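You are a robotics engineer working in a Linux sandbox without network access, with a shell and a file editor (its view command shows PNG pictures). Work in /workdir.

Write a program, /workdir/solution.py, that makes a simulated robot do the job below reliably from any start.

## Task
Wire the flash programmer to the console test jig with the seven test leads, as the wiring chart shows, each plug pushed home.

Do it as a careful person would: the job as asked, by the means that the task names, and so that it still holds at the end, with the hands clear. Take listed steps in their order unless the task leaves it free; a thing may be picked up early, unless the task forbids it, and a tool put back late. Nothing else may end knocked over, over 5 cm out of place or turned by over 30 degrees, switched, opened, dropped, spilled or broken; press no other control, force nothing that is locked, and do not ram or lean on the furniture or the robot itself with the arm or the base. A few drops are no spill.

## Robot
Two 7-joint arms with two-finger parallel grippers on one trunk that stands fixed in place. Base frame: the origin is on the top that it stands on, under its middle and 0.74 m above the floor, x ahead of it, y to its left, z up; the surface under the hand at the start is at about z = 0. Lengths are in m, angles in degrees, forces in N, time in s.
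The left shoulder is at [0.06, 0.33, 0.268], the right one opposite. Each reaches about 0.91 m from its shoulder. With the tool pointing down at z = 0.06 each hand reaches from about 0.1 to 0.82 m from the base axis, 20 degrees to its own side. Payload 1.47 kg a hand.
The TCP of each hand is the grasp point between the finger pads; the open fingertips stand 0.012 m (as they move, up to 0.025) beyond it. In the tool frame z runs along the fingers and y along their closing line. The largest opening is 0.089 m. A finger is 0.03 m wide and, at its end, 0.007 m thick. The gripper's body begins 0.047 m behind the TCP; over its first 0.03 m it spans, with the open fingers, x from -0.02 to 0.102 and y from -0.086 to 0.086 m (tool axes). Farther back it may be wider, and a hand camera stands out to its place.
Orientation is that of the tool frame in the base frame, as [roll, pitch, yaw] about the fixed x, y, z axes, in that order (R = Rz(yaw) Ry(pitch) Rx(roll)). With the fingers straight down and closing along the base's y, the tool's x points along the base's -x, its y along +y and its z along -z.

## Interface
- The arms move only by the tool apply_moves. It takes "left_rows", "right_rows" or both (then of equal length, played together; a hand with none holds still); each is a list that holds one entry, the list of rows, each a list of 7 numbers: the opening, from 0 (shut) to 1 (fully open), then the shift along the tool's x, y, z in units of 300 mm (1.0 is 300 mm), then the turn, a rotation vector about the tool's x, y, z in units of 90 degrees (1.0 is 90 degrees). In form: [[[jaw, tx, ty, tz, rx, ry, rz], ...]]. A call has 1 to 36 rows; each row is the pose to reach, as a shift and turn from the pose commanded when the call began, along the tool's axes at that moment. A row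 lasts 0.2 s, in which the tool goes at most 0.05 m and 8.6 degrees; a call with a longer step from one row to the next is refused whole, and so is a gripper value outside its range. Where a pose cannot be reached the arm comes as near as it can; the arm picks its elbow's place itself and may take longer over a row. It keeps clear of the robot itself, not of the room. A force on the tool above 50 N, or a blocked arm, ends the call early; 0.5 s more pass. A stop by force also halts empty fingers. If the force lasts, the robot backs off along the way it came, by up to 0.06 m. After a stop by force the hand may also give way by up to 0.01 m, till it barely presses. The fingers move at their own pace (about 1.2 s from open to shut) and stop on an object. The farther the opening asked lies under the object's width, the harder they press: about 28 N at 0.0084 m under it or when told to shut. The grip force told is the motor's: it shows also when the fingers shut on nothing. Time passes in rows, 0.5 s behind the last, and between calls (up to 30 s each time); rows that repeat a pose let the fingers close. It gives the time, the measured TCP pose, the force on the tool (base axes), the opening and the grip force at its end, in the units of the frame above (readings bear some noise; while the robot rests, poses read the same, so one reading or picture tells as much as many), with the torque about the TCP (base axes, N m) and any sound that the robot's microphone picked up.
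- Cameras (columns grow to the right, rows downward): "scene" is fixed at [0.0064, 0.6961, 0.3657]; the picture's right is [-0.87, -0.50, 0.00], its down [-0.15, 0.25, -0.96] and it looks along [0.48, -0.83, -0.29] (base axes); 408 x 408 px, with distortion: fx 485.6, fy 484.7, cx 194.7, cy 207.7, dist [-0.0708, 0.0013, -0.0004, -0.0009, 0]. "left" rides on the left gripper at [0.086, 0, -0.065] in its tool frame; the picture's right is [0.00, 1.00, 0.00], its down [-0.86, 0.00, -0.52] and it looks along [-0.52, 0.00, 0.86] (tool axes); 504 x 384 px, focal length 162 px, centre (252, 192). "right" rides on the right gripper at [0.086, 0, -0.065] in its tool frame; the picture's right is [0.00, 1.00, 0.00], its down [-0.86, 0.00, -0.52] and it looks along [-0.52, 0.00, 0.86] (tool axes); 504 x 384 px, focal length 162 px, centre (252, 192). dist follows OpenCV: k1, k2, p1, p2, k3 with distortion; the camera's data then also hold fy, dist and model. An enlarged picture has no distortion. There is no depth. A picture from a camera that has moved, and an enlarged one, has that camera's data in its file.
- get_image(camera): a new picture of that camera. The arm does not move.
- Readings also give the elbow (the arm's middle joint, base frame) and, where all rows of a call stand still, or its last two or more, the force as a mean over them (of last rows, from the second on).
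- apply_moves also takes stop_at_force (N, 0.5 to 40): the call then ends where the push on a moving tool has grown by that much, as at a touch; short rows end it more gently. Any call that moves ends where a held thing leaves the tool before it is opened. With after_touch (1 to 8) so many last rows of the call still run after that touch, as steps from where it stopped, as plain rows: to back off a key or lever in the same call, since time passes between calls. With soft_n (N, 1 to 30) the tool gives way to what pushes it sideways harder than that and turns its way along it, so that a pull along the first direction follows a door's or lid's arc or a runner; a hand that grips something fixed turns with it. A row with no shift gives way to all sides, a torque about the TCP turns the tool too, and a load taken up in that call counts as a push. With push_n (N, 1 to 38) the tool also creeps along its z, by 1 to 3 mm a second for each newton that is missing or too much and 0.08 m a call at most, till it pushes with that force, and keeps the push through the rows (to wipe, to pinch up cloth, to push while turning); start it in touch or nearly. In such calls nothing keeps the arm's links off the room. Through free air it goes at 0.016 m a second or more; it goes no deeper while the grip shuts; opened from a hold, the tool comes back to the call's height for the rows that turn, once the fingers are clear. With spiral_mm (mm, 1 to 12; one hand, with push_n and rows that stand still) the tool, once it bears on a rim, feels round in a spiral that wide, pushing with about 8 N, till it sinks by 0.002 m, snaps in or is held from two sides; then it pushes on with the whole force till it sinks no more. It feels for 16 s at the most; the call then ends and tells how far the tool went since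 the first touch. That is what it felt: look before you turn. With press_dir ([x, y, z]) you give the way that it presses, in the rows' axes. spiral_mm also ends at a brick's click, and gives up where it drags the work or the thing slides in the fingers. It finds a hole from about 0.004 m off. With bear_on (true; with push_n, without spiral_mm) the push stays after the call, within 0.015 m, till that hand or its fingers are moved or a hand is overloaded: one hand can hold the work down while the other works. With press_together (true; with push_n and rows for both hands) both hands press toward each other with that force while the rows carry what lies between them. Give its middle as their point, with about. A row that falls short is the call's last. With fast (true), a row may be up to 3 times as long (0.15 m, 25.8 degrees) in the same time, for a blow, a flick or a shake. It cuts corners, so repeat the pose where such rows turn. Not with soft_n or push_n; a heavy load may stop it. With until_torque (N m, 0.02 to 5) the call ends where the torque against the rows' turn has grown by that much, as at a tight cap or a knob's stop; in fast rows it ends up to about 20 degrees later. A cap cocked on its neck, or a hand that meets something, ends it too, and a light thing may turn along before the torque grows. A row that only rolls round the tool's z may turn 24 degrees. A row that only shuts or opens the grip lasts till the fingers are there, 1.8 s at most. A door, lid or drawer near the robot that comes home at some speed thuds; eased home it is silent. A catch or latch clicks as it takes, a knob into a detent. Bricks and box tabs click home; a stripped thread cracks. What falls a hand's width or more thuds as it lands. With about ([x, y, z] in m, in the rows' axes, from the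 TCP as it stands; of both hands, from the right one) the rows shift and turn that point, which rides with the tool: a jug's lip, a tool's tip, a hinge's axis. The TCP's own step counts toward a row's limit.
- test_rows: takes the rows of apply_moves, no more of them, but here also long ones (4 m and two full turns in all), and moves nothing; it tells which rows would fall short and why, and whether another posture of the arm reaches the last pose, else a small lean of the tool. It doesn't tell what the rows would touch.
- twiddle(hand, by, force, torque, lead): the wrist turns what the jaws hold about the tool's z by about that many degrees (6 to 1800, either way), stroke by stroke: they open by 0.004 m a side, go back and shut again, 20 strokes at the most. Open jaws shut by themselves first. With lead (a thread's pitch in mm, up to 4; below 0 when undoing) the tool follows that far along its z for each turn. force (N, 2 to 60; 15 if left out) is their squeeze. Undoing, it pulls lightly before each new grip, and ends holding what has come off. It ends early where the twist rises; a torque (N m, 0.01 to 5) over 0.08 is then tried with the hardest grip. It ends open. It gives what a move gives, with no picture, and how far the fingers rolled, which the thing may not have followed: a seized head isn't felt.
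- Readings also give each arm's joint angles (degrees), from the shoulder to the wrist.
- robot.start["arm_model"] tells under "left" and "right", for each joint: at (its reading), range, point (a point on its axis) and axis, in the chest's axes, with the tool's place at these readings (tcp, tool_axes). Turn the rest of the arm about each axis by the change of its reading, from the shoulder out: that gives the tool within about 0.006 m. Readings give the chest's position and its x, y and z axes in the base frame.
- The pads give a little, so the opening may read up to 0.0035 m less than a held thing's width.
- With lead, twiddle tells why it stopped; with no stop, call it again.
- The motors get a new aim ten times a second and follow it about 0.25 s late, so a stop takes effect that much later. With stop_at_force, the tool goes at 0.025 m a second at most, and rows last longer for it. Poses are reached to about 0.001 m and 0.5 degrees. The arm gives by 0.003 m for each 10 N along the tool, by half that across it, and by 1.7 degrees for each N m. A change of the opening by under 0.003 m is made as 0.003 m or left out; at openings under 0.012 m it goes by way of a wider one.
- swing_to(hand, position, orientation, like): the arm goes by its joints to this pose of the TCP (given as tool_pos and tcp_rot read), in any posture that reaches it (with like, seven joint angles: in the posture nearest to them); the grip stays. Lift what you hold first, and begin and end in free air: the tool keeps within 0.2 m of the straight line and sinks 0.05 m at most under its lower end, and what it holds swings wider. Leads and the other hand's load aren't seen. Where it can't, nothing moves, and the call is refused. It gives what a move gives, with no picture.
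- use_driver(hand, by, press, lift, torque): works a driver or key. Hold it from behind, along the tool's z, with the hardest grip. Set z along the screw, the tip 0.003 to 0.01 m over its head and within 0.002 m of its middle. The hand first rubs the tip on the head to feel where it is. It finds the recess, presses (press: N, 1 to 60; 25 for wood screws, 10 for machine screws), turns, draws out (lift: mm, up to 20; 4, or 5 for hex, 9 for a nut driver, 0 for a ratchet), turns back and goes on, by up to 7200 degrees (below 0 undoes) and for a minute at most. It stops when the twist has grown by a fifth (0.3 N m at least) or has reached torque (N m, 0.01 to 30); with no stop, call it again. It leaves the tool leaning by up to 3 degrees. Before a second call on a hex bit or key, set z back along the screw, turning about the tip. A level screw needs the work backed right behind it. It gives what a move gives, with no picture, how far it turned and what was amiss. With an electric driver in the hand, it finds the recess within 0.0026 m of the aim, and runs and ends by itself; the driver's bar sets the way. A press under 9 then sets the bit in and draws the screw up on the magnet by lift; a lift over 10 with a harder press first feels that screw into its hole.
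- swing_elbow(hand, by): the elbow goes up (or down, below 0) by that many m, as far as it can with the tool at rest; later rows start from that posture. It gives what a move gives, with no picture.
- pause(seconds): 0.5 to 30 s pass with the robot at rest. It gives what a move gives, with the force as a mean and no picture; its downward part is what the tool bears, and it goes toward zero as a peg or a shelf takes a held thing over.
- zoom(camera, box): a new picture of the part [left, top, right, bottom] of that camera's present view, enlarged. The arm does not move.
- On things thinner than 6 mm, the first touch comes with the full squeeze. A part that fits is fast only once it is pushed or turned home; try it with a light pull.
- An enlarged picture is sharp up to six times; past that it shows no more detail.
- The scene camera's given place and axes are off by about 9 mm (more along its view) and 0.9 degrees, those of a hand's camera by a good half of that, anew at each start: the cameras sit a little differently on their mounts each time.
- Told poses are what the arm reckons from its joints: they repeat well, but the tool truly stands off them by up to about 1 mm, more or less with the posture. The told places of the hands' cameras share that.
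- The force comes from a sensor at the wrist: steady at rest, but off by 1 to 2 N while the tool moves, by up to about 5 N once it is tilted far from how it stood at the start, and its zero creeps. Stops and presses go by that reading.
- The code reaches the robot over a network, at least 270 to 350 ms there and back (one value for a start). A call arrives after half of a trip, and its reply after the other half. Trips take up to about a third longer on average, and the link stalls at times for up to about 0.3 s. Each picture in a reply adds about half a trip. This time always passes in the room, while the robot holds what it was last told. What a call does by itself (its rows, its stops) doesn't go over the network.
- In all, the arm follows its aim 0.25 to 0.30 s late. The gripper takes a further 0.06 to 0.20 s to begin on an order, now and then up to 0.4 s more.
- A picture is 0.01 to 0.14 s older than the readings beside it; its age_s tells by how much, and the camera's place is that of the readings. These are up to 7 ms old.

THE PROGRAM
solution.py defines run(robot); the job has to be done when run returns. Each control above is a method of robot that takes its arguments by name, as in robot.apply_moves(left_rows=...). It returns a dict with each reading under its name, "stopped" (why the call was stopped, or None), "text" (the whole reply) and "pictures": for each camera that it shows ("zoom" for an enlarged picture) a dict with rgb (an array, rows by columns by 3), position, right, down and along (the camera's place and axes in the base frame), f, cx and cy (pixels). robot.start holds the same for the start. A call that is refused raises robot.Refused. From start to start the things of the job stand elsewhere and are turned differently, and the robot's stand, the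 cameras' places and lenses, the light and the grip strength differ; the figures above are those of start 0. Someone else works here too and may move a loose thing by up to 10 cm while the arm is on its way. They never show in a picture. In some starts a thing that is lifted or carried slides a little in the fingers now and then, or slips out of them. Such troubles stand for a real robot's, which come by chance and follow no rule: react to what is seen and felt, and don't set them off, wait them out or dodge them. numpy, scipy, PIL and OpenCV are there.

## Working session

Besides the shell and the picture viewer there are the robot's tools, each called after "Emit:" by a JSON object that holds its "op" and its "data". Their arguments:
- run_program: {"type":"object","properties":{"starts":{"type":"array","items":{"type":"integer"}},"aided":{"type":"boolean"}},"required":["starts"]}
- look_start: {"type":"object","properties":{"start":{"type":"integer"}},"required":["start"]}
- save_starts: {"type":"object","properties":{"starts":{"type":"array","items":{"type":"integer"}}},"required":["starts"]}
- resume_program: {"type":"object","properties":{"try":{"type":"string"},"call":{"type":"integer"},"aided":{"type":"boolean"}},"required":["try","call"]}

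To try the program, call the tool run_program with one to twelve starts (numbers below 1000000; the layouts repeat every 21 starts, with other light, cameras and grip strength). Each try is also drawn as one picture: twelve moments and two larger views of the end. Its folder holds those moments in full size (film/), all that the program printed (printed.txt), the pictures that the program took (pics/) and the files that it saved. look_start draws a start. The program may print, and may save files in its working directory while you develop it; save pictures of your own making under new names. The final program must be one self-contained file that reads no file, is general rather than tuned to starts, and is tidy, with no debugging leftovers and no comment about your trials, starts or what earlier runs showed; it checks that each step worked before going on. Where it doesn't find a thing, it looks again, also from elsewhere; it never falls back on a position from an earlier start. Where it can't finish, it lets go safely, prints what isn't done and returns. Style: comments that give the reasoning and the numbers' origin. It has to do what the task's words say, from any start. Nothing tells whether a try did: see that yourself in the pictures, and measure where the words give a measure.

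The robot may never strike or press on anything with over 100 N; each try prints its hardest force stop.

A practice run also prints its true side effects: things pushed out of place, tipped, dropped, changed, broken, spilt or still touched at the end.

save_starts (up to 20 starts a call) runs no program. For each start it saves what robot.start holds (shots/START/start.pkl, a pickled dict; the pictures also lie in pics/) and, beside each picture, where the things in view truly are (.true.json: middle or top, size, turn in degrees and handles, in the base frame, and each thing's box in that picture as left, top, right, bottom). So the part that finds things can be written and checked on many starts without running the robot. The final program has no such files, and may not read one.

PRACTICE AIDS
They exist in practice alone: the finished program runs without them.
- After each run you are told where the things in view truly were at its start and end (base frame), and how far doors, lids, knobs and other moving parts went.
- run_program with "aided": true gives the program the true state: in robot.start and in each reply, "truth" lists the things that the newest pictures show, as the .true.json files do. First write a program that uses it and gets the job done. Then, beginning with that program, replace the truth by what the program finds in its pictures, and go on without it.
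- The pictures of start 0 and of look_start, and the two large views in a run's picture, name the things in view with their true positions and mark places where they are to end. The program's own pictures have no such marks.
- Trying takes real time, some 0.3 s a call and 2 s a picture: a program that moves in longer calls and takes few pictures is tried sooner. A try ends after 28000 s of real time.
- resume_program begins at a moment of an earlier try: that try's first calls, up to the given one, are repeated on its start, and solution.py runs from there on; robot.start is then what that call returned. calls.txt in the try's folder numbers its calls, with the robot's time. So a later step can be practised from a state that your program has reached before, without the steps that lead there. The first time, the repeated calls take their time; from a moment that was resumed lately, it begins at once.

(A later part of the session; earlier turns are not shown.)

```bash
cd /workdir && cat parts/60_job.py
```

```text
# ---------------------------------------------------------------- the job

BOX_NAMES = {"left": "programmer", "right": "jig"}
MOST_STEPS = 60             # fourteen plugs, with ample room for drawing them out and for second attempts
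PATIENCE = 6                # failures after which a lead waits for the others, whose loops may then bury it

# Parts of a hand camera's picture that are enlarged: left, top, right, bottom.
WIDE_VIEW = (84, 50, 420, 306)
FACE_VIEW = (126, 96, 378, 288)
CHART_VIEW = (126, 70, 378, 262)
SURVEY_VIEW = (88, 0, 416, 250)
SIDE_VIEWS = {"left": (176, 0, 504, 250), "right": (0, 0, 328, 250)}
HOVER_VIEW = (168, 100, 336, 228)
SOCKET_VIEW = (126, 140, 378, 332)
TOP_VIEW = (102, 0, 402, 229)

# Places to look from, each tried where the one before does not do: for a box (x, y to the hand's own side),
# for the chart (from the programmer's middle socket) and over the middle of the bench (x, z).
BOX_LOOKOUTS = (0.36, 0.135), (0.33, 0.09), (0.40, 0.2), (0.28, 0.13), (0.43, 0.05), (0.36, 0.27)
CHART_LOOKOUTS = (0.05, -0.1, 0.28), (0.02, -0.13, 0.29), (0.02, -0.06, 0.3), (-0.03, -0.18, 0.3), (0.09, -0.02, 0.31)
BENCH_LOOKOUTS = (0.375, 0.29), (0.30, 0.22), (0.40, 0.18)
SIDE_LOOKOUT = (0.32, 0.03, 0.3)        # over the other hand's half, and still 0.2 m from that hand

# Heights of the TCP.  At the first two the fingertips clear the boxes, at the third the loose plugs.
HOVER_Z = 0.095
CARRY_Z = 0.087
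DRAG_Z = 0.041

# What the opening reads with one plug between the pads: at least, at most, and at most if it is held by its edges.
PLUG_WIDTHS = 0.0095, 0.0122, 0.0162
SNAP_GAP = 0.003            # a plug that stands out less has snapped in
FLUSH_GAP = 0.0013          # and this one is home; the pictures measure it to about half of that
TOUCH = 8                   # N; well over what the force reading is off by while the tool moves
TAUT = 3.2                  # N; a lead that pulls with 5 N drags a box along, and with 8 N its other plug out

# The fingers' and knuckles' outline at PLUG_OPENING, in tool axes, as measured in pictures of the hand.
FINGER_PROFILE = (0.005, 0.025), (0.0225, 0.0175), (0.026, -0.010), (0.031, -0.019), (0.0365, -0.027)
HAND_OUTLINE = np.array([[x, side * y, z] for x in (-0.016, 0, 0.016) for side in (-1, 1) for y, z in FINGER_PROFILE])


@dataclass
class Grasp:
    """How to take a plug that lies on the bench; bold, if it is to be tried in spite of what lies against it."""
    middle: np.ndarray
    yaw: float
    roll: float = 0.0
    bold: bool = False

    @property
    def axes(self):
        return tool_down(self.yaw, 0, self.roll)

    @property
    def tcp(self):
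        return self.middle - GRIP_BACK * heading(self.yaw) - GRIP_DEPTH * self.axes[:, 2]


def grip_point(box, index, depth, pin_in):
    """The TCP when the pin of a plug, held at this depth, is pin_in inside a socket."""
    return box.socket(index) + (pin_in - PIN_TIP - GRIP_BACK) * box.inward + depth * UP


def trail(chain, targets):
    """Where a chain lies after its last point is dragged straight to each target: each link follows the next."""
    lengths = apart(chain[1:], chain[:-1])
    chains = np.repeat(chain[None], len(targets), axis=0)
    for part in np.linspace(0, 1, 21)[1:]:
        chains[:, -1] = chain[-1] + part * (targets - chain[-1])
        for index in reversed(range(len(lengths))):
            link = chains[:, index] - chains[:, index + 1]
            chains[:, index] = chains[:, index + 1] + lengths[index] * heading(bearing(link))
    return chains


class Job:
    def __init__(self, robot):
        self.robot, self.sounds = robot, []
        self.arms = {hand: Arm(robot, hand, self.sounds) for hand in HANDS}
        self.boxes, self.wiring, self.bench = {}, {}, None
        self.offered = Counter()    # how often each plug, as (colour, hand), has been brought to its socket
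        self.home = set()           # the plugs that are in
        self.gaps = Counter()       # how far they were last seen to stand out
        self.ajar = []              # those that are to be pushed again
        self.firmed = Counter()     # and how often they have been
        self.failures = []          # where grips have gone wrong
        self.troubles = Counter()   # how often each lead has given trouble
        self.draws = Counter()      # and how often it has been drawn since its plug was last tried

    def park(self):
        for arm in self.arms.values():
            arm.park()

    # ---- getting to know the scene

    def calibrate(self, arm, first_look):
        """Find this hand's box, and look at its rings from several sides to correct the camera's mount."""
        arm.travel(Leg(first_look, tool_down(0, 20), 0.0, rest=1))
        view = arm.look(WIDE_VIEW)
        box, sightings = find_box(view, BOX_NAMES[arm.hand])
        shots = [(view.picture, sightings)]
        box.pose, mount, scatter = fit_mount(box, arm.mount, shots)
        for yaw, pitch, back, z in ((0, 22, 0.03, 0.105), (0, 0, 0, 0.10), (45, 10, 0, 0.11), (-12, 12, 0.04, 0.14)):
            yaw *= arm.side
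            arm.travel(Leg(at_height(box.pose, z) - back * heading(yaw), tool_down(yaw, pitch), rest=1))
            picture = arm.look(FACE_VIEW).picture
            shots.append((picture, box.sight_rings(View(picture, mount))))
            if len(shots[-1][1]) < 4:
                raise Trouble(f"the {box.name}'s sockets are not where they seemed to be")
            box.pose, mount, scatter = fit_mount(box, mount, shots)
        note('CAL', arm.hand, box.pose, mount, scatter)
        if scatter > 1.2:       # a good fit leaves under 0.6 pixels
            raise Trouble(f"the views of the {box.name} do not agree")
        box.memorise([View(picture, mount) for picture, _ in shots])
        self.boxes[arm.hand], arm.mount = box, mount

    def look_at_chart(self, arm, offset):
        """The chart leans behind the gap between the boxes."""
        arm.travel(Leg(at_height(self.boxes["left"].pose, 0) + offset, tool_down(0, 28), rest=1))
        self.wiring = read_chart(arm.look(CHART_VIEW), self.boxes)

    def prepare(self):
        def from_several_places(step, arm, places):
            for place in places:
                try:
                    return step(arm, np.array(place))
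                except Trouble as trouble:
                    print(f"Looking again: {trouble}")
                    last = trouble
            raise last

        self.park()
        for hand in ("right", "left"):
            arm = self.arms[hand]
            from_several_places(self.calibrate, arm, [(x, arm.side * y, 0.16) for x, y in BOX_LOOKOUTS])
            arm.park()
        from_several_places(self.look_at_chart, self.onlooker("left"), CHART_LOOKOUTS)

    def onlooker(self, hand):
        """The arm that does the looking for a hand: its own, unless that is dazzled."""
        return min(self.arms[hand], self.arms[OTHER[hand]], key=lambda arm: arm.dazzled)

    def seat(self, colour, hand):
        """The middle and yaw of a plug that is home."""
        box = self.boxes[hand]
        return box.socket(self.wiring[colour][hand]) - BODY_HALF_LENGTH * box.inward, box.yaw

    def map_bench(self, views):
        self.bench = Bench(views, self.boxes, np.array([0.26, -0.02, 0]), 0.26, 0.48)
        dump(self)

    def overlook(self, hand):
        """A view of a parked hand's half of the bench, in which its box is found again as well."""
        arm, onlooker = self.arms[hand], self.onlooker(hand)
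        view = arm.look(SURVEY_VIEW)
        arm.bench_colour = np.median(view.rgb, axis=(0, 1))
        if onlooker is not arm:
            onlooker.travel(Leg(np.multiply(SIDE_LOOKOUT, [1, arm.side, 1]), rest=1))
            view = onlooker.look(SIDE_VIEWS[hand])
            onlooker.park()
        self.boxes[hand].follow(view)
        return view

    def survey_from(self, x, z):
        """Add a look from over the middle of the bench."""
        y = np.mean([box.pose[1] for box in self.boxes.values()])
        arm = self.onlooker("left" if y > 0 else "right")
        arm.move(Leg(np.array([x, y, z]), rest=1))
        view = arm.look(SURVEY_VIEW)
        arm.park()
        self.map_bench([*self.bench.views[:2], view])

    # ---- planning

    def room(self, points):
        """Whether sets of points (the last axis but one) keep off the boxes, their plugs and the robot's feet."""
        free = np.ones(points.shape[:-1], bool)
        for box in self.boxes.values():
            free &= (box.distance(points) > 0.002) | (points[..., 2] > BOX_TOP + 0.003)
        for middle, yaw in (self.seat(*plug) for plug in self.home):
            for back in (0, 0.015, 0.03):
                free &= (apart(points, middle - back * heading(yaw)) > 0.012) | (points[..., 2] > SOCKET_Z + 0.01)
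        for foot, radius in ROBOT_FEET:
            free &= apart(points, foot) > radius + 0.01
        return free.all(-1)

    def failed_at(self, points, within=0.012):
        return sum(apart(points, place) < within for place in self.failures)

    def has_room(self, grasp, ahead):
        """Whether the hand can come down this far ahead of a grasp and slide into it."""
        outline = grasp.tcp + 0.0015 * UP + HAND_OUTLINE @ grasp.axes.T
        return self.room(np.r_[outline, outline + ahead * heading(grasp.yaw)])

    def plug_grasp(self, arm, end, bold):
        """The way to take a plug where it lies, or None.  A plug that drawing has not freed is tried as it is."""
        ahead, covered, crowded = self.bench.way_in(end.colour, end.position, end.yaw)
        failures = self.failed_at(end.position)
        bold |= self.draws[end.colour] >= 3 and failures < 2
        if bold or not (covered or crowded or failures):
            for roll in (0, 10, -10):       # leaning the hand away gets it nearer to a box
                grasp = Grasp(end.position, end.yaw, roll, bold)
                in_reach = any(arm.can_reach(grasp.tcp, end.yaw, turned_over) for turned_over in WRIST_RANGES)
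                if in_reach and self.has_room(grasp, ahead):
                    return grasp
        note('NOGRASP', end.colour, end.position, *[w for w, f in zip(('covered', 'crowded', 'reach', 'failed'), (covered, crowded, arm.best_reach(end.position) < 0, failures)) if f])
        return None

    def places(self, arm, turned_over, colour, cable):
        """A grid of places to which a hand may bring a lead that has this much cable up to its other end."""
        points = self.bench.points[::10, ::10].reshape(-1, 3)
        good = (arm.reach(points, turned_over) > 0.005) & (np.abs(points[:, 1]) < 0.4)
        good &= ~ndimage.maximum_filter(self.bench.bulky[::10, ::10], 9).ravel()
        for hand, box in self.boxes.items():
            good &= (box.distance(points) > 0.075) & (points[:, 0] < box.pose[0])
            good &= SIDE[hand] * (points[:, 1] - box.pose[1]) < 0.21       # the leads' own part of the bench
            if (colour, hand) in self.home:
                good &= apart(points, self.seat(colour, hand)[0]) < cable - 0.03
        return points[good]

    def rate_places(self, arm, clearance, middles, yaws):
        """How well plugs would lie at these poses for a hand to take them; 1 is the best.

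        Other leads close behind a plug count too: they lift its cable and tip it onto its pin.
        """
        def free(back, front, enough):
            return np.minimum(self.bench.at(clearance, patch(middles, yaws, back, front, 0, 0.008)).min(-1) / enough, 1)

        rating = 0.75 * free(-0.024, 0.016, 0.02) + 0.25 * free(-0.064, -0.032, 0.008)
        rating -= 30 * np.maximum(0.025 - arm.best_reach(middles), 0) + 0.4 * self.failed_at(middles, 0.025)
        for box in self.boxes.values():
            rating -= 30 * np.maximum(0.07 - box.distance(middles), 0)
        return rating

    def plan_draw(self, end, taker):
        """Where to pinch a cable and drag it, for its plug to come to lie well for the hand taker.

        Returns (arm, point, the cable's yaw there, target, by how much the cable turns on the way), or None.
        """
        bench, plans = self.bench, []
        clearance = bench.clearance(end.colour, end.path)
        # Dragged across a lead that is fast at both ends, a cable hitches round it.
        fast = [colour for colour in COLOURS if all((colour, hand) in self.home for hand in HANDS)]
        loops = ndimage.maximum_filter(sum((bench.shares[colour] for colour in fast), 0 * clearance), 5)
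        thick = thick_parts(clearance)
        for index in range(9, LEAD_LINKS - 30, 3):
            point, yaw = end.path[index], bearing(end.path[index - 2] - end.path[index + 2])
            arm = max(self.arms.values(), key=lambda arm: min(arm.best_reach(point), 0.01) + 0.001 * (arm is taker))
            turned_over = bool(arm.reach(point, False) <= 0)
            gap = bench.at(clearance, patch(point, yaw, -0.017, 0.017, 0)).min()
            shown = bench.at(bench.shares[end.colour], end.path[index - 2:index + 3]).min()
            hand = at_height(point, FINGERTIP) + HAND_OUTLINE @ tool_down(yaw).T
            targets = self.places(arm, turned_over, end.colour, (LEAD_LINKS - index) * LINK)
            targets = targets[(apart(targets, point) > 0.04) & (apart(targets, point) < 0.2)
                              & (arm.reach((targets + point) / 2, turned_over) > 0)]
            if (arm.best_reach(point) < 0 or gap < 0.005 or shown < 0.2 or not self.room(hand) or not len(targets)
                    or bench.at(thick, patch(point, yaw, -0.02, 0.02, 0.022)).any()):
                continue
            chains = trail(end.path[np.r_[0, 6:index + 1:3]], targets)
            ways = point + np.linspace(0.05, 1, 40)[:, None, None] * (targets - point)
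            # Best is a short drag, from a roomy place near the plug, that moves the plug by 3 cm at least.
            ratings = (self.rate_places(taker, clearance, chains[:, 0], bearing(chains[:, 0] - chains[:, 1]))
                       - 2 * apart(targets, point) + 2 * min(gap / 0.016, 1) - 3 * index * LINK - self.failed_at(point)
                       + np.minimum(apart(chains[:, 0], end.position) / 0.03, 1))
            ratings -= 0.5 * (bench.at(loops, ways).max(0) > 0.6)
            ratings -= np.abs(wrap(bearing(point - targets) - yaw)) > 95       # a pushed cable buckles as it likes
            plug, target = chains[ratings.argmax(), [0, -1]]
            plans.append((ratings.max(), (arm, point, yaw, target, wrap(bearing(plug - target) - yaw))))
            note('   plan', index, gap, ratings.max(), targets[ratings.argmax()], chains[ratings.argmax(), 0])
        return max(plans, key=lambda plan: plan[0])[1] if plans else None

    def loose_leads(self):
        """For each unfinished lead its (end, hand) pairs.

        Leads near the boxes come first, before others hang over them, and first of all, on its own, an end
        that lies close against a box.  A lead that keeps failing waits a round.
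        """
< truncated lines 277-399 >
...lug(colour, plugs[0][1], grasp.yaw + turn)
        note('fit', grasp.middle, grasp.yaw)
        ahead, covered, _ = close.way_in(colour, grasp.middle, grasp.yaw)
        note('way', ahead, covered)
        if covered and not grasp.bold or ahead and not self.has_room(grasp, ahead):
            raise Trouble(f"another lead is in the way at the {colour} plug")
        landing = grasp.tcp + ahead * heading(grasp.yaw)
        self.lower(arm, landing + 0.003 * UP, grasp.axes)
        if ahead:
            arm.move(Leg(landing + 0.001 * UP), Leg(grasp.tcp + 0.001 * UP, step=0.004, rest=1))
        # A bent cable tips its plug.  Held loosely and pressed onto the bench, the plug comes level.
        arm.move(Leg(opening=0.0092, rest=2), Leg(grasp.tcp - 0.0035 * UP, step=0.002, rest=2), loaded=True)
        note('press', arm.position[2] - grasp.tcp[2], arm.width, arm.force)
        self.grip(arm, PLUG_WIDTHS[0], PLUG_WIDTHS[2 if grasp.bold or self.troubles[colour] > 1 else 1])
        arm.carrying = True
        depth = (arm.width / 2 - arm.position[2]) / grasp.axes[2, 2]
        arm.move(Leg(arm.position + 0.006 * UP, step=0.005, rest=1), loaded=True)
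        return depth

    def put_down(self, arm, colour, near):
        """Carry the held plug to a bare spot, drawing its cable out straight behind it."""
        clearance = self.bench.clearance(colour, np.array([arm.position, arm.position + 0.04 * arm.axes[:, 0]]))
        places = self.places(arm, arm.turned_over, colour, CABLE_LENGTH)
        if not len(places):
            raise Trouble("there is no bare spot within reach")
        yaws = arm.side * np.arange(45.0, 136, 15)[:, None]
        ratings = (self.rate_places(arm, clearance, places, yaws) + arm.can_reach(places, yaws, arm.turned_over)
                   - 2 * apart(places, near) + arm.side * places[:, 1] - np.abs(yaws - arm.side * 80) / 400)
        ratings += arm.can_reach(places, yaws, False) / 2       # a plain wrist leaves the other arm more room
        turn, place = np.unravel_index(ratings.argmax(), ratings.shape)
        spot = Grasp(places[place], yaws[turn, 0])
        note('put down', spot.middle, spot.yaw, ratings.max())
        self.carry(arm, *arm.way_to(at_height(spot.tcp - 0.02 * heading(spot.yaw), CARRY_Z), spot.yaw, step=0.012),
                   Leg(spot.tcp + 0.015 * UP, step=0.012))

    def connect(self, arm, middle, grasp, colour):
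        """Take a plug and push it home."""
        box, index = self.boxes[arm.hand], self.wiring[colour][arm.hand]
        self.draws[colour] = 0
        arm.get_ready((grasp.tcp, grasp.yaw), (grip_point(box, index, 0, 0), box.yaw))
        depth = self.pick(arm, grasp, colour)
        view = self.approach(arm, box, index)
        held = lattice(arm.position + (depth - 0.003) * arm.axes[:, 2], arm.axes[:, 1], arm.axes[:, 0],
                       span(0.002, 0.0005), span(0.013, 0.0005))
        if not looks_like(colour, view.sample(held), arm.bench_colour):
            raise Trouble(f"the plug in the {arm.hand} hand does not look {colour}")
        self.offered[colour, arm.hand] += 1
        if self.offered[colour, arm.hand] > 2:
            self.comb(arm, box, index)
        self.enter(arm, box, index, depth)
        self.push_in(arm, colour, grip_point(box, index, depth, 0))

    def push_again(self, arm, middle, gap, colour):
        """Take a plug that stands out, and push it home.  Where that did not do, a cable may be pinched behind it."""
        box, index = self.boxes[arm.hand], self.wiring[colour][arm.hand]
        arm.get_ready((middle, box.yaw))
        arm.move(Leg(opening=PLUG_OPENING))
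        self.approach(arm, box, index)
        pin_in = PIN_TIP - BODY_HALF_LENGTH - gap
        self.lower(arm, grip_point(box, index, GRIP_DEPTH, pin_in - 0.001), tool_down(box.yaw))
        self.grip(arm, PLUG_WIDTHS[0], PLUG_WIDTHS[2])
        arm.carrying = gap > SNAP_GAP
        if self.firmed[colour, arm.hand] > 1 and gap > FLUSH_GAP:
            self.pull_out(arm, colour)
            self.comb(arm, box, index)
            self.enter(arm, box, index, GRIP_DEPTH)
        self.push_in(arm, colour, grip_point(box, index, GRIP_DEPTH, -0.001))

    def pull_out(self, arm, colour):
        box, index, holder = self.boxes[arm.hand], self.wiring[colour][arm.hand], self.arms[OTHER[arm.hand]]
        try:
            self.hold(holder, box, index)
            self.home.discard((colour, arm.hand))
            arm.carrying = True
            arm.move(Leg(grip_point(box, index, GRIP_DEPTH, -0.012), step=0.003, rest=2), loaded=True)
        finally:
            self.release(holder, box)

    def comb(self, arm, box, index):
        """Stroke the held plug's pin down the box's face, which takes along a cable that lies across the socket."""
        way = (-0.012, 0.018), (-0.0025, 0.018), (-0.0025, -0.019), (-0.009, -0.019), (-0.009, 0.008)
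        arm.move(*(Leg(grip_point(box, index, GRIP_DEPTH + rise, pin_in), step=0.004) for pin_in, rise in way),
                 stop_at_force=TOUCH)

    def approach(self, arm, box, index):
        """Go over the place in front of a socket and find the box anew from there."""
        self.carry(arm, *arm.way_to(at_height(grip_point(box, index, 0, -0.012), CARRY_Z), box.yaw, step=0.012))
        view = arm.look(SOCKET_VIEW)
        box.refine(view, index)
        return view

    def enter(self, arm, box, index, depth):
        """Feel the held plug's pin into its socket, up to where the spring contact begins, some 6 mm in."""
        def tcp(pin_in, aside, rise):
            return grip_point(box, index, depth + rise / 1000, pin_in) + aside / 1000 * box.rightward

        self.lower(arm, tcp(-0.007, 0, 1), tool_down(box.yaw))
        # The socket's chamfer takes the pin from 1.5 mm off.  These places, in mm aside and up, are tried in turn.
        misses = []
        for place in ((0, 1), (0, -2), (0, 4), (2.3, 1), (-2.3, 1), (0, -5), (2.3, -2), (-2.3, -2), (0, 7)):
            arm.move(Leg(tcp(-0.004, *place), step=0.005), Leg(tcp(0.0085, *place), step=0.002, rest=2),
                     stop_at_force=TOUCH)
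            pin_in = (arm.position - tcp(0, 0, 0)) @ box.inward
            note('entry', index, place[1] / 1000, pin_in, (arm.position - tcp(0, 0, 0)) @ box.rightward, (arm.position - tcp(0, 0, 0))[2], arm.force)
            if arm.width < PLUG_WIDTHS[0]:
                raise Trouble(f"the plug has slipped from the {arm.hand} fingers")
            if pin_in > 0.004 or misses and pin_in > np.median(misses) + 0.003:
                return
            misses.append(pin_in)
            arm.move(Leg(tcp(-0.005, *place), step=0.005), loaded=True)
        arm.move(Leg(tcp(-0.012, 0, 1), step=0.005), loaded=True)
        raise Trouble(f"the pin did not find its socket in the {box.name}")

    def push_in(self, arm, colour, mouth):
        """Push a plug home while the other hand holds the box.  mouth is the TCP with the pin's tip at the socket."""
        box, index, holder = self.boxes[arm.hand], self.wiring[colour][arm.hand], self.arms[OTHER[arm.hand]]
        try:
            self.hold(holder, box, index)
            self.push(arm, box, index, mouth)
            self.home.add((colour, arm.hand))
            arm.carrying = False
            arm.move(Leg(opening=PLUG_OPENING), loaded=True)
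        finally:
            if arm.carrying:
                arm.move(Leg(arm.position - 0.022 * box.inward, tool_down(box.yaw), step=0.004), loaded=True)
            self.release(holder, box)
        self.let_go(arm)

    def hold(self, arm, box, index):
        """Press a box onto the bench with the shut fingers; on its own it slides sooner than a plug goes in.

        The hand leans far to its own side, with its camera uppermost, which leaves 2 cm both to the plugging
        hand and to the chart.  It keeps to the box's inner third, since the jig carries a circuit board beyond it.
        """
        inboard = -arm.side * box.rightward
        beside = (box.socket(index) - box.socket(SOCKETS // 2)) @ inboard + 0.085
        axes = tool_down(box.yaw + arm.side * 71, -52)
        touch = (at_height(box.pose, BOX_TOP) + np.clip(beside, 0.05, 0.1) * inboard
                 + np.interp(beside, [0.085, 0.13], [0.032, 0.06]) * box.inward)
        spot = touch - axes @ [-0.016, 0, FINGERTIP] + 0.004 * UP
        arm.travel(Leg(spot + 0.085 * inboard + 0.04 * UP, axes, 0.0), Leg(spot + 0.01 * UP, step=0.025),
                   Leg(spot, step=0.006, rest=1))
        # Under load the arm gives outwards, so pressing a little towards its shoulder makes the push upright.
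        way = 0.4 * heading(bearing(arm.shoulder - spot)) - UP
        arm.move(Leg(rest=10), push_n=33, press_dir=(way / np.linalg.norm(way) @ arm.axes).tolist(), bear_on=True)
        note('hold', arm.position - spot, arm.force, np.round(arm.joints))
        if arm.stopped or arm.force[2] < 12 or arm.position[2] < spot[2] - 0.015:
            raise Trouble(f"the {arm.hand} hand could not hold the {box.name}")

    def release(self, arm, box):
        """Take the holding hand back by the way it came."""
        above = arm.position + 0.02 * UP
        arm.move(Leg(above, step=0.01), Leg(above - 0.085 * arm.side * box.rightward + 0.025 * UP, step=0.03),
                 Leg(*arm.pose_at(PARKED), rest=1))

    def push(self, arm, box, index, mouth):
        """Push till the plug snaps in, at about 14 N.

        The arm acts as a spring of 1.7 N per mm, so aiming beyond the seat sets the force.  The aim's height is
        trimmed, at 3 N per mm, to bear lightly down: lifting would let the box slide.  A plug that sits askew in
        the fingers jams; it is rocked about the socket, first the way that its pin's height suggests.
        """
        start = arm.position + (0.0105 - (arm.position - mouth) @ box.inward) * box.inward
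        pitches = (9, 18, -8) if start[2] > mouth[2] - 0.0005 else (-6, -12, 9)
        heard = len(self.sounds)
        rise = 0.0 if arm.turned_over else 0.0028       # with the wrist plain, the hand sinks as the arm gives
        stages = [(0, 0.010), (0, 0.014), *((pitch, 0.012) for pitch in pitches)] if arm.carrying else [(0, 0.012)]
        for pitch, beyond in stages:
            axes = tool_down(box.yaw, pitch)
            aim = box.socket(index) + axes @ tool_down(box.yaw).T @ (start - box.socket(index))
            arm.move(Leg(aim + beyond * box.inward + rise * UP, axes, step=0.002, rest=2), loaded=True)
            rise += np.clip((arm.force[2] - 1) / 3000, -0.003, 0.003)
            note('push', pitch, beyond, (arm.position - mouth) @ box.inward, arm.force, 'T' * arm.turned_over, ' '.join(self.sounds[heard:]))
            if "snap" in self.sounds[heard:] or arm.stopped:
                break
        arm.move(Leg(arm.position - 0.001 * box.inward, step=0.004, rest=2), loaded=True)
        note('eased', (arm.position - mouth) @ box.inward, arm.force)
        if arm.carrying and self.sounds[heard:][-1:] != ["snap"]:
            raise Trouble(f"the plug did not snap into the {box.name}")

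    def recover(self, arm, colour, origin):
        """Free the hand after a failed step.  A plug is laid down towards its origin, where its lead is slack."""
        if arm.carrying and arm.width > 0.002:
            try:
                self.put_down(arm, colour, (origin + arm.position) / 2)
            except (Trouble, self.robot.Refused) as trouble:
                print(f"Laying the {colour} plug down where it is: {trouble}")
            arm.move(Leg(at_height(arm.position, GRIP_DEPTH + PLUG_HALF_WIDTH + 0.002), step=0.005), stop_at_force=5)
        self.let_go(arm)

    def inspect(self, arm):
        """Check the plugs of this hand's box: aslant for empty sockets, from above for plugs that stand out."""
        box = self.boxes[arm.hand]
        box.follow(arm.look(SURVEY_VIEW))
        arm.travel(Leg(at_height(box.pose, 0.135) + 0.07 * box.inward, tool_down(0), 0.0, rest=1))
        top = arm.look(TOP_VIEW)
        box.follow(top)
        arm.travel(Leg(at_height(box.pose, 0.11), rest=1))
        front = arm.look(FACE_VIEW)
        arm.park()
        box.refine(front)
        empty = [index for index, _, _ in box.sight_rings(front, 0.004)]
        for colour in COLOURS:
            plug, index = (colour, arm.hand), self.wiring[colour][arm.hand]
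            fit, gap = box.standing_out(top, index)
            shown = fit > 0.22      # a plug scores 0.3 and more, an empty place 0.1
            note('inspect', plug, plug in self.home, index in empty, fit, gap)
            if plug not in self.home and not self.firmed[plug]:
                continue
            snapped = shown and index not in empty and gap < SNAP_GAP
            (self.home.add if snapped else self.home.discard)(plug)
            self.gaps[plug] = gap * shown
            if snapped and gap < FLUSH_GAP:
                continue
            print(f"The {colour} plug does not look quite home in the {box.name}.")
            # Where the two pictures disagree, the fingers will tell.
            if (shown or index not in empty) and self.firmed[plug] < 3:
                self.ajar.append(plug)
                self.firmed[plug] += 1

    def missing(self):
        return [(colour, hand) for colour in COLOURS for hand in HANDS if (colour, hand) not in self.home]

    def advance(self):
        """Do one step, from parked hands; False once there is nothing more that can be done."""
        if not self.ajar and (all(self.firmed[plug] for plug in self.missing()) or "pop" in self.sounds):
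            for arm in self.arms.values():
                self.inspect(arm)
            self.sounds.clear()
        step = (self.ajar or self.missing()) and self.next_step()
        if step:
            method, arm, place, *details, colour = step
            note('STEP', method.__name__, arm.hand, place, [*details, colour])
            try:
                method(arm, place, *details, colour)
            except (Trouble, self.robot.Refused) as trouble:
                print(f"Trying again: {trouble}")
                self.failures.append(place)
                self.troubles[colour] += 1
                self.recover(arm, colour, place)
        return bool(step)

    def work(self):
        self.prepare()
        for _ in range(MOST_STEPS):
            try:
                self.park()
                if not self.advance():
                    return
            except (Trouble, self.robot.Refused) as trouble:
                print(f"Beginning anew: {trouble}")


def run(robot):
    job = Job(robot)
    for part in (job.work, job.park):
        try:
            part()
        except (Trouble, robot.Refused) as trouble:
            print(f"Stopped: {trouble}")
    undone = {*job.missing(), *(plug for plug, gap in job.gaps.items() if gap >= FLUSH_GAP)}
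    names = ", ".join(f"{colour} in the {BOX_NAMES[hand]}" for colour, hand in sorted(undone))
    print(f"Not home: {names}" if undone else "All fourteen plugs are home.")
```

View /workdir/view/a.png

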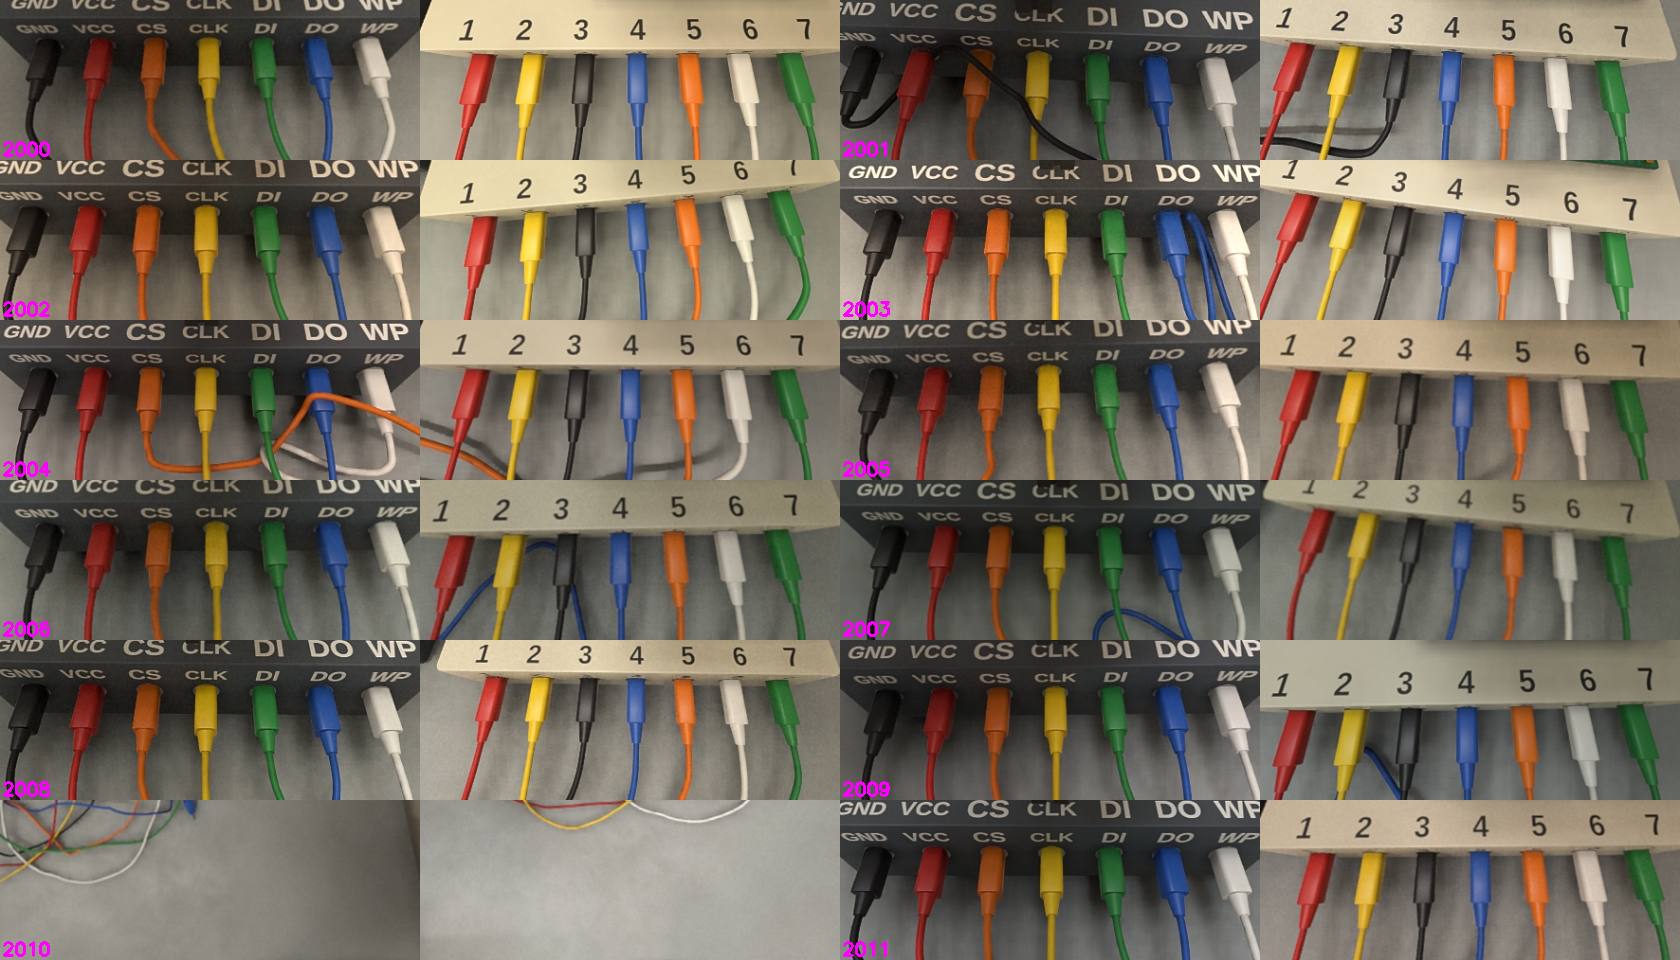

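```bash
cd /workdir && sed -n 270,402p parts/60_job.py
```

```text
    def loose_leads(self):
        """For each unfinished lead its (end, hand) pairs.

        Leads near the boxes come first, before others hang over them, and first of all, on its own, an end
        that lies close against a box.  A lead that keeps failing waits a round.
        """
        def cramped(end):
            return end.seen * max(0.04 - min(box.distance(end.position) for box in self.boxes.values()), 0)

        def urgency(pair):
            end = pair[0]
            return -(self.troubles[end.colour] // PATIENCE), end.position[0] if end.seen else 0.3

        leads = []
        for colour in COLOURS:
            hands = [hand for hand in HANDS if (colour, hand) not in self.home]
            if hands and self.troubles[colour] < 3 * PATIENCE:
                ends = self.bench.loose_ends(colour, [self.seat(colour, hand) for hand in HANDS if hand not in hands])
                pairs = zip(sorted(ends, key=lambda end: -end.position[1]), hands)
                if ends:
                    leads.append(sorted(pairs, key=urgency, reverse=True))
        first = [[(end, hand)] for lead in leads for end, hand in lead
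                 if cramped(end) and self.troubles[end.colour] < PATIENCE]
        return (sorted(first, key=lambda lead: cramped(lead[0][0]), reverse=True)
                + sorted(leads, key=lambda lead: urgency(lead[0]), reverse=True))

    def first_step(self, unseen_too, bold=False):
        """The most urgent step that the map allows, as (method, arm, place, ..., colour), or None."""
        for lead in self.loose_leads():
            for end, hand in lead:
                grasp = end.seen and self.plug_grasp(self.arms[hand], end, bold)
                if grasp:
                    return self.connect, self.arms[hand], end.position, grasp, end.colour
            for end, hand in sorted(lead, key=lambda pair: not pair[0].seen):
                if not (end.seen or unseen_too):
                    note('UNSEEN', end.colour)
                    return None
                plan = self.plan_draw(end, self.arms[hand])
                if plan:
                    note('seen' if end.seen else 'unseen')
                    return self.draw, *plan, end.colour
        return None

    def next_step(self):
        """Look, if need be from several places, and choose what to do."""
        if self.ajar:
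            colour, hand = plug = self.ajar.pop()
            return self.push_again, self.arms[hand], self.seat(*plug)[0], self.gaps[plug], colour
        self.map_bench([self.overlook(hand) for hand in HANDS])
        step = self.first_step(unseen_too=False)
        for x, z in BENCH_LOOKOUTS:
            if step is None:
                self.survey_from(x, z)
                step = self.first_step(unseen_too=True)
        return step or self.first_step(unseen_too=True, bold=True)

    # ---- handling

    def hover(self, arm, point, yaw, opening):
        """A close look at a point of the bench, with the hand ready to come down on it."""
        legs = arm.way_to(at_height(point + 0.008 * heading(yaw), HOVER_Z), yaw)
        legs[1].opening = opening
        arm.travel(*legs[1:])
        view = self.bench.views[HANDS.index(arm.hand)] if arm.dazzled else arm.look(HOVER_VIEW)
        return Bench([view], self.boxes, point, 0.08, 0.08)

    def lower(self, arm, position, axes=None):
        """Come straight down, slowly enough to stop at whatever is in the way."""
        arm.move(Leg(at_height(position, arm.position[2] - 0.005), axes), Leg(position + 0.004 * UP, step=0.005),
                 Leg(position, step=0.0015, rest=1), stop_at_force=TOUCH)
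        if np.linalg.norm(arm.position - position) > 0.0045:
            raise Trouble(f"the {arm.hand} hand met something on its way down")

    def grip(self, arm, least, most):
        arm.move(Leg(opening=0.0, rest=2), loaded=True)
        if not least < arm.width < most:
            raise Trouble(f"the {arm.hand} fingers shut to {arm.width * 1000:.1f} mm")

    def carry(self, arm, *legs):
        """Move with a lead in the fingers, and stop if it comes taut."""
        arm.move(*legs, stop_at_force=TAUT)
        if arm.stopped:
            raise Trouble(f"the lead in the {arm.hand} hand did not come along")

    def let_go(self, arm):
        """Take the load off, open and rise.

        A loop that lies round the fingers would cling to them and drag the boxes; rising towards these gives it slack.
        """
        arm.carrying = False
        middle = np.mean([box.socket(SOCKETS // 2) for box in self.boxes.values()], axis=0)
        slack = np.clip(min(box.distance(arm.position) for box in self.boxes.values()) - 0.04, 0, 0.06)
        above = arm.position + 0.02 * UP
        nearer = above + slack * (heading(bearing(middle - above)) + UP / 2)
        arm.move(Leg(arm.position, arm.axes, rest=1), Leg(opening=PLUG_OPENING, rest=1), Leg(above, step=0.01),
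                 Leg(nearer, step=0.02), Leg(at_height(nearer, max(nearer[2], 0.14))), loaded=True)

    def draw(self, arm, point, yaw, target, bend, colour):
        """Pinch a cable and drag it, so that its plug comes out into the open."""
        self.draws[colour] += 1
        turned_over = bool(arm.reach(point, False) <= 0)
        least, most = WRIST_RANGES[turned_over]
        # The fingers grip as well either way round, so the wrist can keep to the middle of its range.
        yaw += 180 * (abs(arm.wrist_turn(yaw, point, turned_over) - (least + most) / 2) > 90)
        arm.get_ready((point, yaw))
        close = self.hover(arm, point, yaw, CABLE_OPENING)
        strength, point, yaw = close.fit_cable(colour, point, yaw)
        note('cable', strength, point, yaw)
        if strength < 0.45:
            raise Trouble(f"the {colour} cable is no longer there")
        point = close.views[0].on_level(close.views[0].project(point), CABLE_RADIUS)
        self.lower(arm, at_height(point, FINGERTIP), tool_down(yaw))
        self.grip(arm, 0.001, 0.005)
        turn = np.clip(arm.wrist_turn(yaw + bend, target, turned_over), least + 10, most - 10)
        last_yaw = bearing(target - arm.shoulder) + arm.side * turn
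        self.carry(arm, *arm.way_to(at_height(target, DRAG_Z), last_yaw, step=0.008),
                   Leg(at_height(target, DRAG_Z - 0.006)))
        self.let_go(arm)

    def pick(self, arm, grasp, colour):
        """Take a plug from the bench.  Returns how far its axis lies beyond the TCP."""
        close = self.hover(arm, grasp.middle, grasp.yaw, PLUG_OPENING)
        plugs = [plug for plug in close.plugs(colour) if apart(plug[1], grasp.middle) < 0.015 and plug[0] > 0.4]
        note('hover', plugs)
        if not plugs:
            raise Trouble(f"the {colour} plug is no longer there")
        # The survey, which has traced the cable, is the surer about which end is the pin.
        turn = (plugs[0][2] - grasp.yaw + 90) % 180 - 90
        grasp.middle, grasp.yaw = close.fit_plug(colour, plugs[0][1], grasp.yaw + turn)
        note('fit', grasp.middle, grasp.yaw)
        ahead, covered, _ = close.way_in(colour, grasp.middle, grasp.yaw)
        note('way', ahead, covered)
```

```bash
cd /workdir && cat parts/10_head.py parts/20_arm.py
```

```text
"""Wire the flash programmer to the console test jig with the seven test leads.

The robot finds the two rows of sockets, corrects its hand cameras on them and
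reads the wiring chart.  Then it repeats: look over the bench, take a plug that
lies free (or first draw one out by its cable), push it home and check it.
The left hand serves the programmer and the right hand the jig.

Lengths are in m, forces in N and angles in degrees, in the base frame.
"""
import re
from collections import Counter
from dataclasses import dataclass

import cv2
import numpy as np
from scipy import ndimage
from scipy.optimize import least_squares, linear_sum_assignment, minimize
from scipy.spatial.transform import Rotation

HANDS = ("left", "right")
SIDE = {"left": 1, "right": -1}
OTHER = {"left": "right", "right": "left"}
UP = np.array([0.0, 0.0, 1.0])

# Hues of the coloured leads, once a picture is balanced on the grey bench.
HUES = {"red": 1, "orange": 20, "yellow": 45, "green": 128, "blue": 225}
COLOURS = (*HUES, "black", "white")

# Both boxes, as measured in rectified pictures.
SOCKETS = 7
SOCKET_PITCH = 0.030
SOCKET_Z = 0.030
BOX_HALF_LENGTH = 0.114
BOX_DEPTH = 0.082
BOX_TOP = 0.055

# A plug, along its axis from the middle of its square body, measured likewise.
PLUG_HALF_WIDTH = 0.0055
BODY_HALF_LENGTH = 0.012
PIN_TIP = 0.026
CONE_END = -0.022
CABLE_RADIUS = 0.0016
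CABLE_LENGTH = 0.42

# The gripper, from the robot's data sheet.
FULL_OPENING = 0.089
FINGER_HALF_WIDTH = 0.015
FINGERTIP = 0.025           # beyond the TCP when the fingers are nearly shut

# A plug is held behind its middle, so that its body sticks out 4 mm from the fingers.
GRIP_BACK = 0.0075
GRIP_DEPTH = 0.022          # from the TCP to the plug's axis, which leaves the fingertips 2.5 mm over the bench
PLUG_OPENING = 0.019        # leaves the fingers room between two plugs in their sockets
CABLE_OPENING = 0.014

# Middle and radius of what the robot itself stands on: its two arms and its camera's pole.
ROBOT_FEET = [(np.array([0.06, 0.33, 0]), 0.068), (np.array([0.06, -0.33, 0]), 0.068), (np.array([0.02, 0, 0]), 0.075)]


class Trouble(Exception):
    """A step did not go as it should; the text says what was seen or felt."""


# ---------------------------------------------------------------- geometry

def heading(yaw):
    angle = np.radians(yaw)
    return np.stack([np.cos(angle), np.sin(angle), 0 * angle], -1)


def bearing(vector):
    return np.degrees(np.arctan2(vector[..., 1], vector[..., 0]))


def wrap(angle):
    return (angle + 180) % 360 - 180


def at_height(points, z):
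    return np.asarray(points) * [1, 1, 0] + z * UP


def apart(first, second):
    """Distance as seen from above."""
    return np.linalg.norm((first - second)[..., :2], axis=-1)


def tool_down(yaw=0.0, pitch=0.0, roll=0.0):
    """Fingers down, the camera looking towards yaw; pitch leans the fingers that way, roll to the left of it."""
    turn = Rotation.from_euler("ZYX", [yaw, -pitch, roll], degrees=True)
    return turn.as_matrix() @ np.diag([-1.0, 1.0, -1.0])


def lattice(origin, across, down, columns, rows):
    """Points of a plane, laid out as the pixels of a picture."""
    return origin + columns[None, :, None] * across + rows[:, None, None] * down


def span(half, step):
    count = int(round(half / step))
    return np.arange(-count, count + 1) * step


class View:
    """A picture with its camera.  mount is the camera's shift and turn (rad) off its told place."""

    def __init__(self, picture, mount):
        self.picture = picture
        self.rgb = picture["rgb"]
        told = Rotation.from_matrix(np.column_stack([picture[k] for k in ("right", "down", "along")]))
        self.position = np.asarray(picture["position"]) + told.apply(mount[:3])
        self.axes = (told * Rotation.from_rotvec(mount[3:])).as_matrix()
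        self.focal = picture["f"]
        self.centre = np.array([picture["cx"], picture["cy"]]) - 0.5

    def project(self, points):
        local = (points - self.position) @ self.axes
        return local[..., :2] / np.maximum(local[..., 2:], 1e-3) * self.focal + self.centre

    def on_level(self, pixels, z):
        """Where the rays of these pixels meet the height z."""
        flat = (np.asarray(pixels, float) - self.centre) / self.focal
        rays = np.concatenate([flat, np.ones(flat.shape[:-1] + (1,))], -1) @ self.axes.T
        return self.position + rays * (z - self.position[2]) / rays[..., 2:]

    def sample(self, points):
        """The picture's colours at a lattice of points."""
        pixels = self.project(points).astype(np.float32)
        return cv2.remap(self.rgb, pixels, None, cv2.INTER_LINEAR, borderMode=cv2.BORDER_REPLICATE)

    def shows(self, points):
        pixels = self.project(points)
        return ((pixels >= 0) & (pixels < self.rgb.shape[1::-1])).all(-1)

    def behind_fingers(self, points):
        """The nearly shut fingers fill a wedge that begins a little under the picture's middle."""
        right, down = np.moveaxis((self.project(points) - self.centre) / self.focal, -1, 0)
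        return (down > 0.08) & (np.abs(right) < 0.15 + 0.5 * down)

    def grey(self, points):
        return self.sample(points).mean(2, dtype=np.float32)


def best_match(image, template):
    """Best correlation of a template, and its place in pixels off the image's middle (right, down)."""
    scores = cv2.matchTemplate(image, template, cv2.TM_CCOEFF_NORMED)
    _, score, _, (column, row) = cv2.minMaxLoc(scores[1:-1, 1:-1])
    offset = []
    for index, size, (before, peak, after) in ((column, scores.shape[1], scores[row + 1, column:column + 3]),
                                               (row, scores.shape[0], scores[row:row + 3, column + 1])):
        fraction = (after - before) / (2 * max(2 * peak - before - after, 1e-6))
        offset.append(index + 1 + np.clip(fraction, -1, 1) - (size - 1) / 2)
    return score, np.array(offset)


# ---------------------------------------------------------------- arms

# The units and limits of apply_moves; a row keeps a little under what is allowed.
SHIFT_UNIT, TURN_UNIT = 0.3, 90
MOST_ROWS, ROW_SHIFT, ROW_TURN = 36, 0.045, 8.2

# Joint angles of three postures; the same angles give mirror images on the two arms.
# Parked, the elbow is up and the camera overlooks the hand's half of the bench.
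PARKED = np.array([17.0, -16, -3, 121, 3, 90, -166])
# With the wrist turned over, its 76 mm offset points at the shoulder instead of away from it,
# so the hand gets nearer to the arm's foot.  By way of the halfway posture the hand stays high.
HALF_TURNED = np.array([0.0, -15, 12, 140, -85, 0, -70])
TURNED_OVER = np.array([-45.0, -14, 58, 142, -163, -45, 40])
# The yaws that the last joint allows, counted outwards from the line from shoulder to hand, with the
# wrist plain and turned over.  Beyond them the robot would swing its elbow out, where a wall may stand.
WRIST_RANGES = {False: (8, 230), True: (-130, 190)}


@dataclass
class Leg:
    """A straight part of a move.  What is None stays as it is; rest counts rows of standing still."""
    position: np.ndarray = None
    axes: np.ndarray = None
    opening: float = None
    step: float = ROW_SHIFT
    rest: int = 0


class Arm:
    """One arm with its gripper and hand camera."""

    def __init__(self, robot, hand, sounds):
        self.robot, self.hand, self.side, self.sounds = robot, hand, SIDE[hand], sounds
        model = robot.start["arm_model"][hand]
        chest = np.array(robot.start["chest position"])
        self.model_joints = np.array(model["at"])
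        self.model_points = np.array(model["point"]) + chest
        self.model_axes = np.array(model["axis"])
        self.model_tool = np.array(model["tcp"]) + chest, np.array(model["tool_axes"]).T
        self.shoulder = at_height(self.model_points[0], 0)
        self.mount, self.bench_colour = np.zeros(6), None
        # A camera that shows the bench as pure white cannot make out the paler leads on it.
        self.dazzled = np.mean(robot.start["pictures"][hand]["rgb"].min(2) > 245) > 0.15
        self.take_readings(robot.start)
        self.opening, self.carrying = self.width, False

    def take_readings(self, reply):
        def reading(name):
            return reply[f"{self.hand}_{name}"]
        self.position = np.array(reading("tool_pos"))
        self.axes = Rotation.from_euler("xyz", reading("tcp_rot"), degrees=True).as_matrix()
        self.joints = np.array(reading("joint angles"))
        self.width = reading("grip_width")
        self.force = np.array(reply.get(f"{self.hand}_mean force", reading("wrist_force")))
        self.stopped = reply["stopped"]
        self.sounds += re.findall(r"snap|pop", str(reply.get("heard", "")))
        self.aim = self.position, self.axes

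    def look(self, box):
        return View(self.robot.zoom(camera=self.hand, box=list(box))["pictures"]["zoom"], self.mount)

    def move(self, *legs, loaded=False, **options):
        """Go through the legs in one call.

        Rows count from the pose last commanded.  In free air that is the measured pose; a loaded
        arm is bent away from it, so there the last aim is used.
        """
        origin, origin_axes = self.aim if loaded else (self.position, self.axes)
        position, axes, opening, poses = origin, origin_axes, self.opening, []
        for leg in legs:
            shift = np.zeros(3) if leg.position is None else leg.position - position
            turn = np.zeros(3) if leg.axes is None else Rotation.from_matrix(leg.axes @ axes.T).as_rotvec()
            opening = opening if leg.opening is None else leg.opening
            count = int(max(np.linalg.norm(shift) / leg.step, np.degrees(np.linalg.norm(turn)) / ROW_TURN)) + 1
            for part in [*np.arange(1, count + 1) / count, *[1] * leg.rest]:
                poses.append((position + part * shift, Rotation.from_rotvec(part * turn).as_matrix() @ axes, opening))
            position, axes, _ = poses[-1]
        for first in range(0, len(poses), MOST_ROWS):
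            batch = poses[first:first + MOST_ROWS]
            rows = [np.r_[min(gap / FULL_OPENING, 1), (place - origin) @ origin_axes / SHIFT_UNIT,
                          Rotation.from_matrix(origin_axes.T @ turned).as_rotvec(degrees=True) / TURN_UNIT].tolist()
                    for place, turned, gap in batch]
            self.take_readings(self.robot.apply_moves(**{f"{self.hand}_rows": [rows]}, **options))
            origin, origin_axes, self.opening = batch[-1]
            if self.stopped:
                return
            self.aim = origin, origin_axes

    def travel(self, *legs, **options):
        """A move through free air, which has to arrive."""
        self.move(*legs, **options)
        if self.stopped:
            raise Trouble(self.stopped)
        if np.linalg.norm(self.position - self.aim[0]) > 0.008:
            raise Trouble(f"the {self.hand} hand fell short of its aim")

    @property
    def turned_over(self):
        return bool(self.joints[5] < 5)

    def wrist_turn(self, yaw, position, turned_over):
        """A yaw as the wrist counts it."""
        middle = np.mean(WRIST_RANGES[turned_over])
        return middle + wrap(self.side * (yaw - bearing(position - self.shoulder)) - middle)

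    def reach(self, points, turned_over):
        """How far points lie inside the part of the bench where this hand works with its fingers down.

        The bounds were taken with test_rows.  Turned over, the elbow nears the trunk as the hand goes inboard.
        """
        radius, inboard = apart(points, self.shoulder), -self.side * bearing(points - self.shoulder)
        nearest, farthest = (np.interp(inboard, [30, 80], [0.152, 0.21]), 0.55) if turned_over else (0.23, 0.6)
        off_other_hand, off_pole = self.side * points[..., 1] + 0.08, points[..., 0] - 0.11
        return np.minimum.reduce([radius - nearest, farthest - radius, off_other_hand, off_pole])

    def best_reach(self, points):
        return np.maximum(self.reach(points, False), self.reach(points, True))

    def can_reach(self, positions, yaws, turned_over):
        least, most = WRIST_RANGES[turned_over]
        turns = self.wrist_turn(yaws, positions, turned_over)
        return (self.reach(positions, turned_over) > 0) & (least < turns) & (turns < most)

    def way_to(self, position, yaw, step=0.045):
        """Legs to a pose with the fingers down, turning the way round that the wrist can."""
        start = at_height(self.position, max(self.position[2], position[2]))
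        halfway = (start + position) / 2
        turn = (self.wrist_turn(bearing(-self.axes[:, 0]), start, self.turned_over)
                + self.wrist_turn(yaw, position, self.turned_over)) / 2
        return (Leg(start, step=step),
                Leg(halfway, tool_down(bearing(halfway - self.shoulder) + self.side * turn), step=step),
                Leg(position, tool_down(yaw), step=step, rest=1))

    def pose_at(self, joints):
        """The tool's position and axes at these joint angles."""
        turns = Rotation.from_rotvec(self.model_axes * np.radians(joints - self.model_joints)[:, None]).as_matrix()
        turn, shift = np.eye(3), np.zeros(3)
        for step, point in zip(turns, self.model_points):
            shift, turn = shift + turn @ (point - step @ point), turn @ step
        return turn @ self.model_tool[0] + shift, turn @ self.model_tool[1]

    def swing(self, joints, splits=2):
        """Go to a posture; where the robot finds no way, in two halves."""
        position, axes = self.pose_at(joints)
        angles = Rotation.from_matrix(axes).as_euler("xyz", degrees=True)
        try:
            self.take_readings(self.robot.swing_to(hand=self.hand, position=position.tolist(),
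                                                   orientation=angles.tolist(), like=joints.tolist()))
        except self.robot.Refused:
            if not splits:
                raise
            self.swing((self.joints + joints) / 2, splits - 1)
            self.swing(joints, splits - 1)
        if self.stopped:
            raise Trouble(self.stopped)

    def get_ready(self, *poses):
        """Turn the parked wrist over, unless it reaches these (position, yaw) as it is; the first counts most."""
        plain, turned = ([self.can_reach(*pose, turned_over) for pose in poses] for turned_over in (False, True))
        if turned > plain:
            self.swing(HALF_TURNED)
            self.swing(TURNED_OVER)

    def park(self):
        if np.abs(self.joints - PARKED).max() < 6:
            return
        if self.position[2] < 0.125:
            self.move(Leg(at_height(self.position, 0.14), step=0.025))
        if self.turned_over:
            if self.position[2] < 0.2:      # from far out the swing would sag
                self.move(Leg(at_height(self.pose_at(PARKED)[0], 0.14)))
            self.swing(HALF_TURNED)
        self.swing(PARKED)
```

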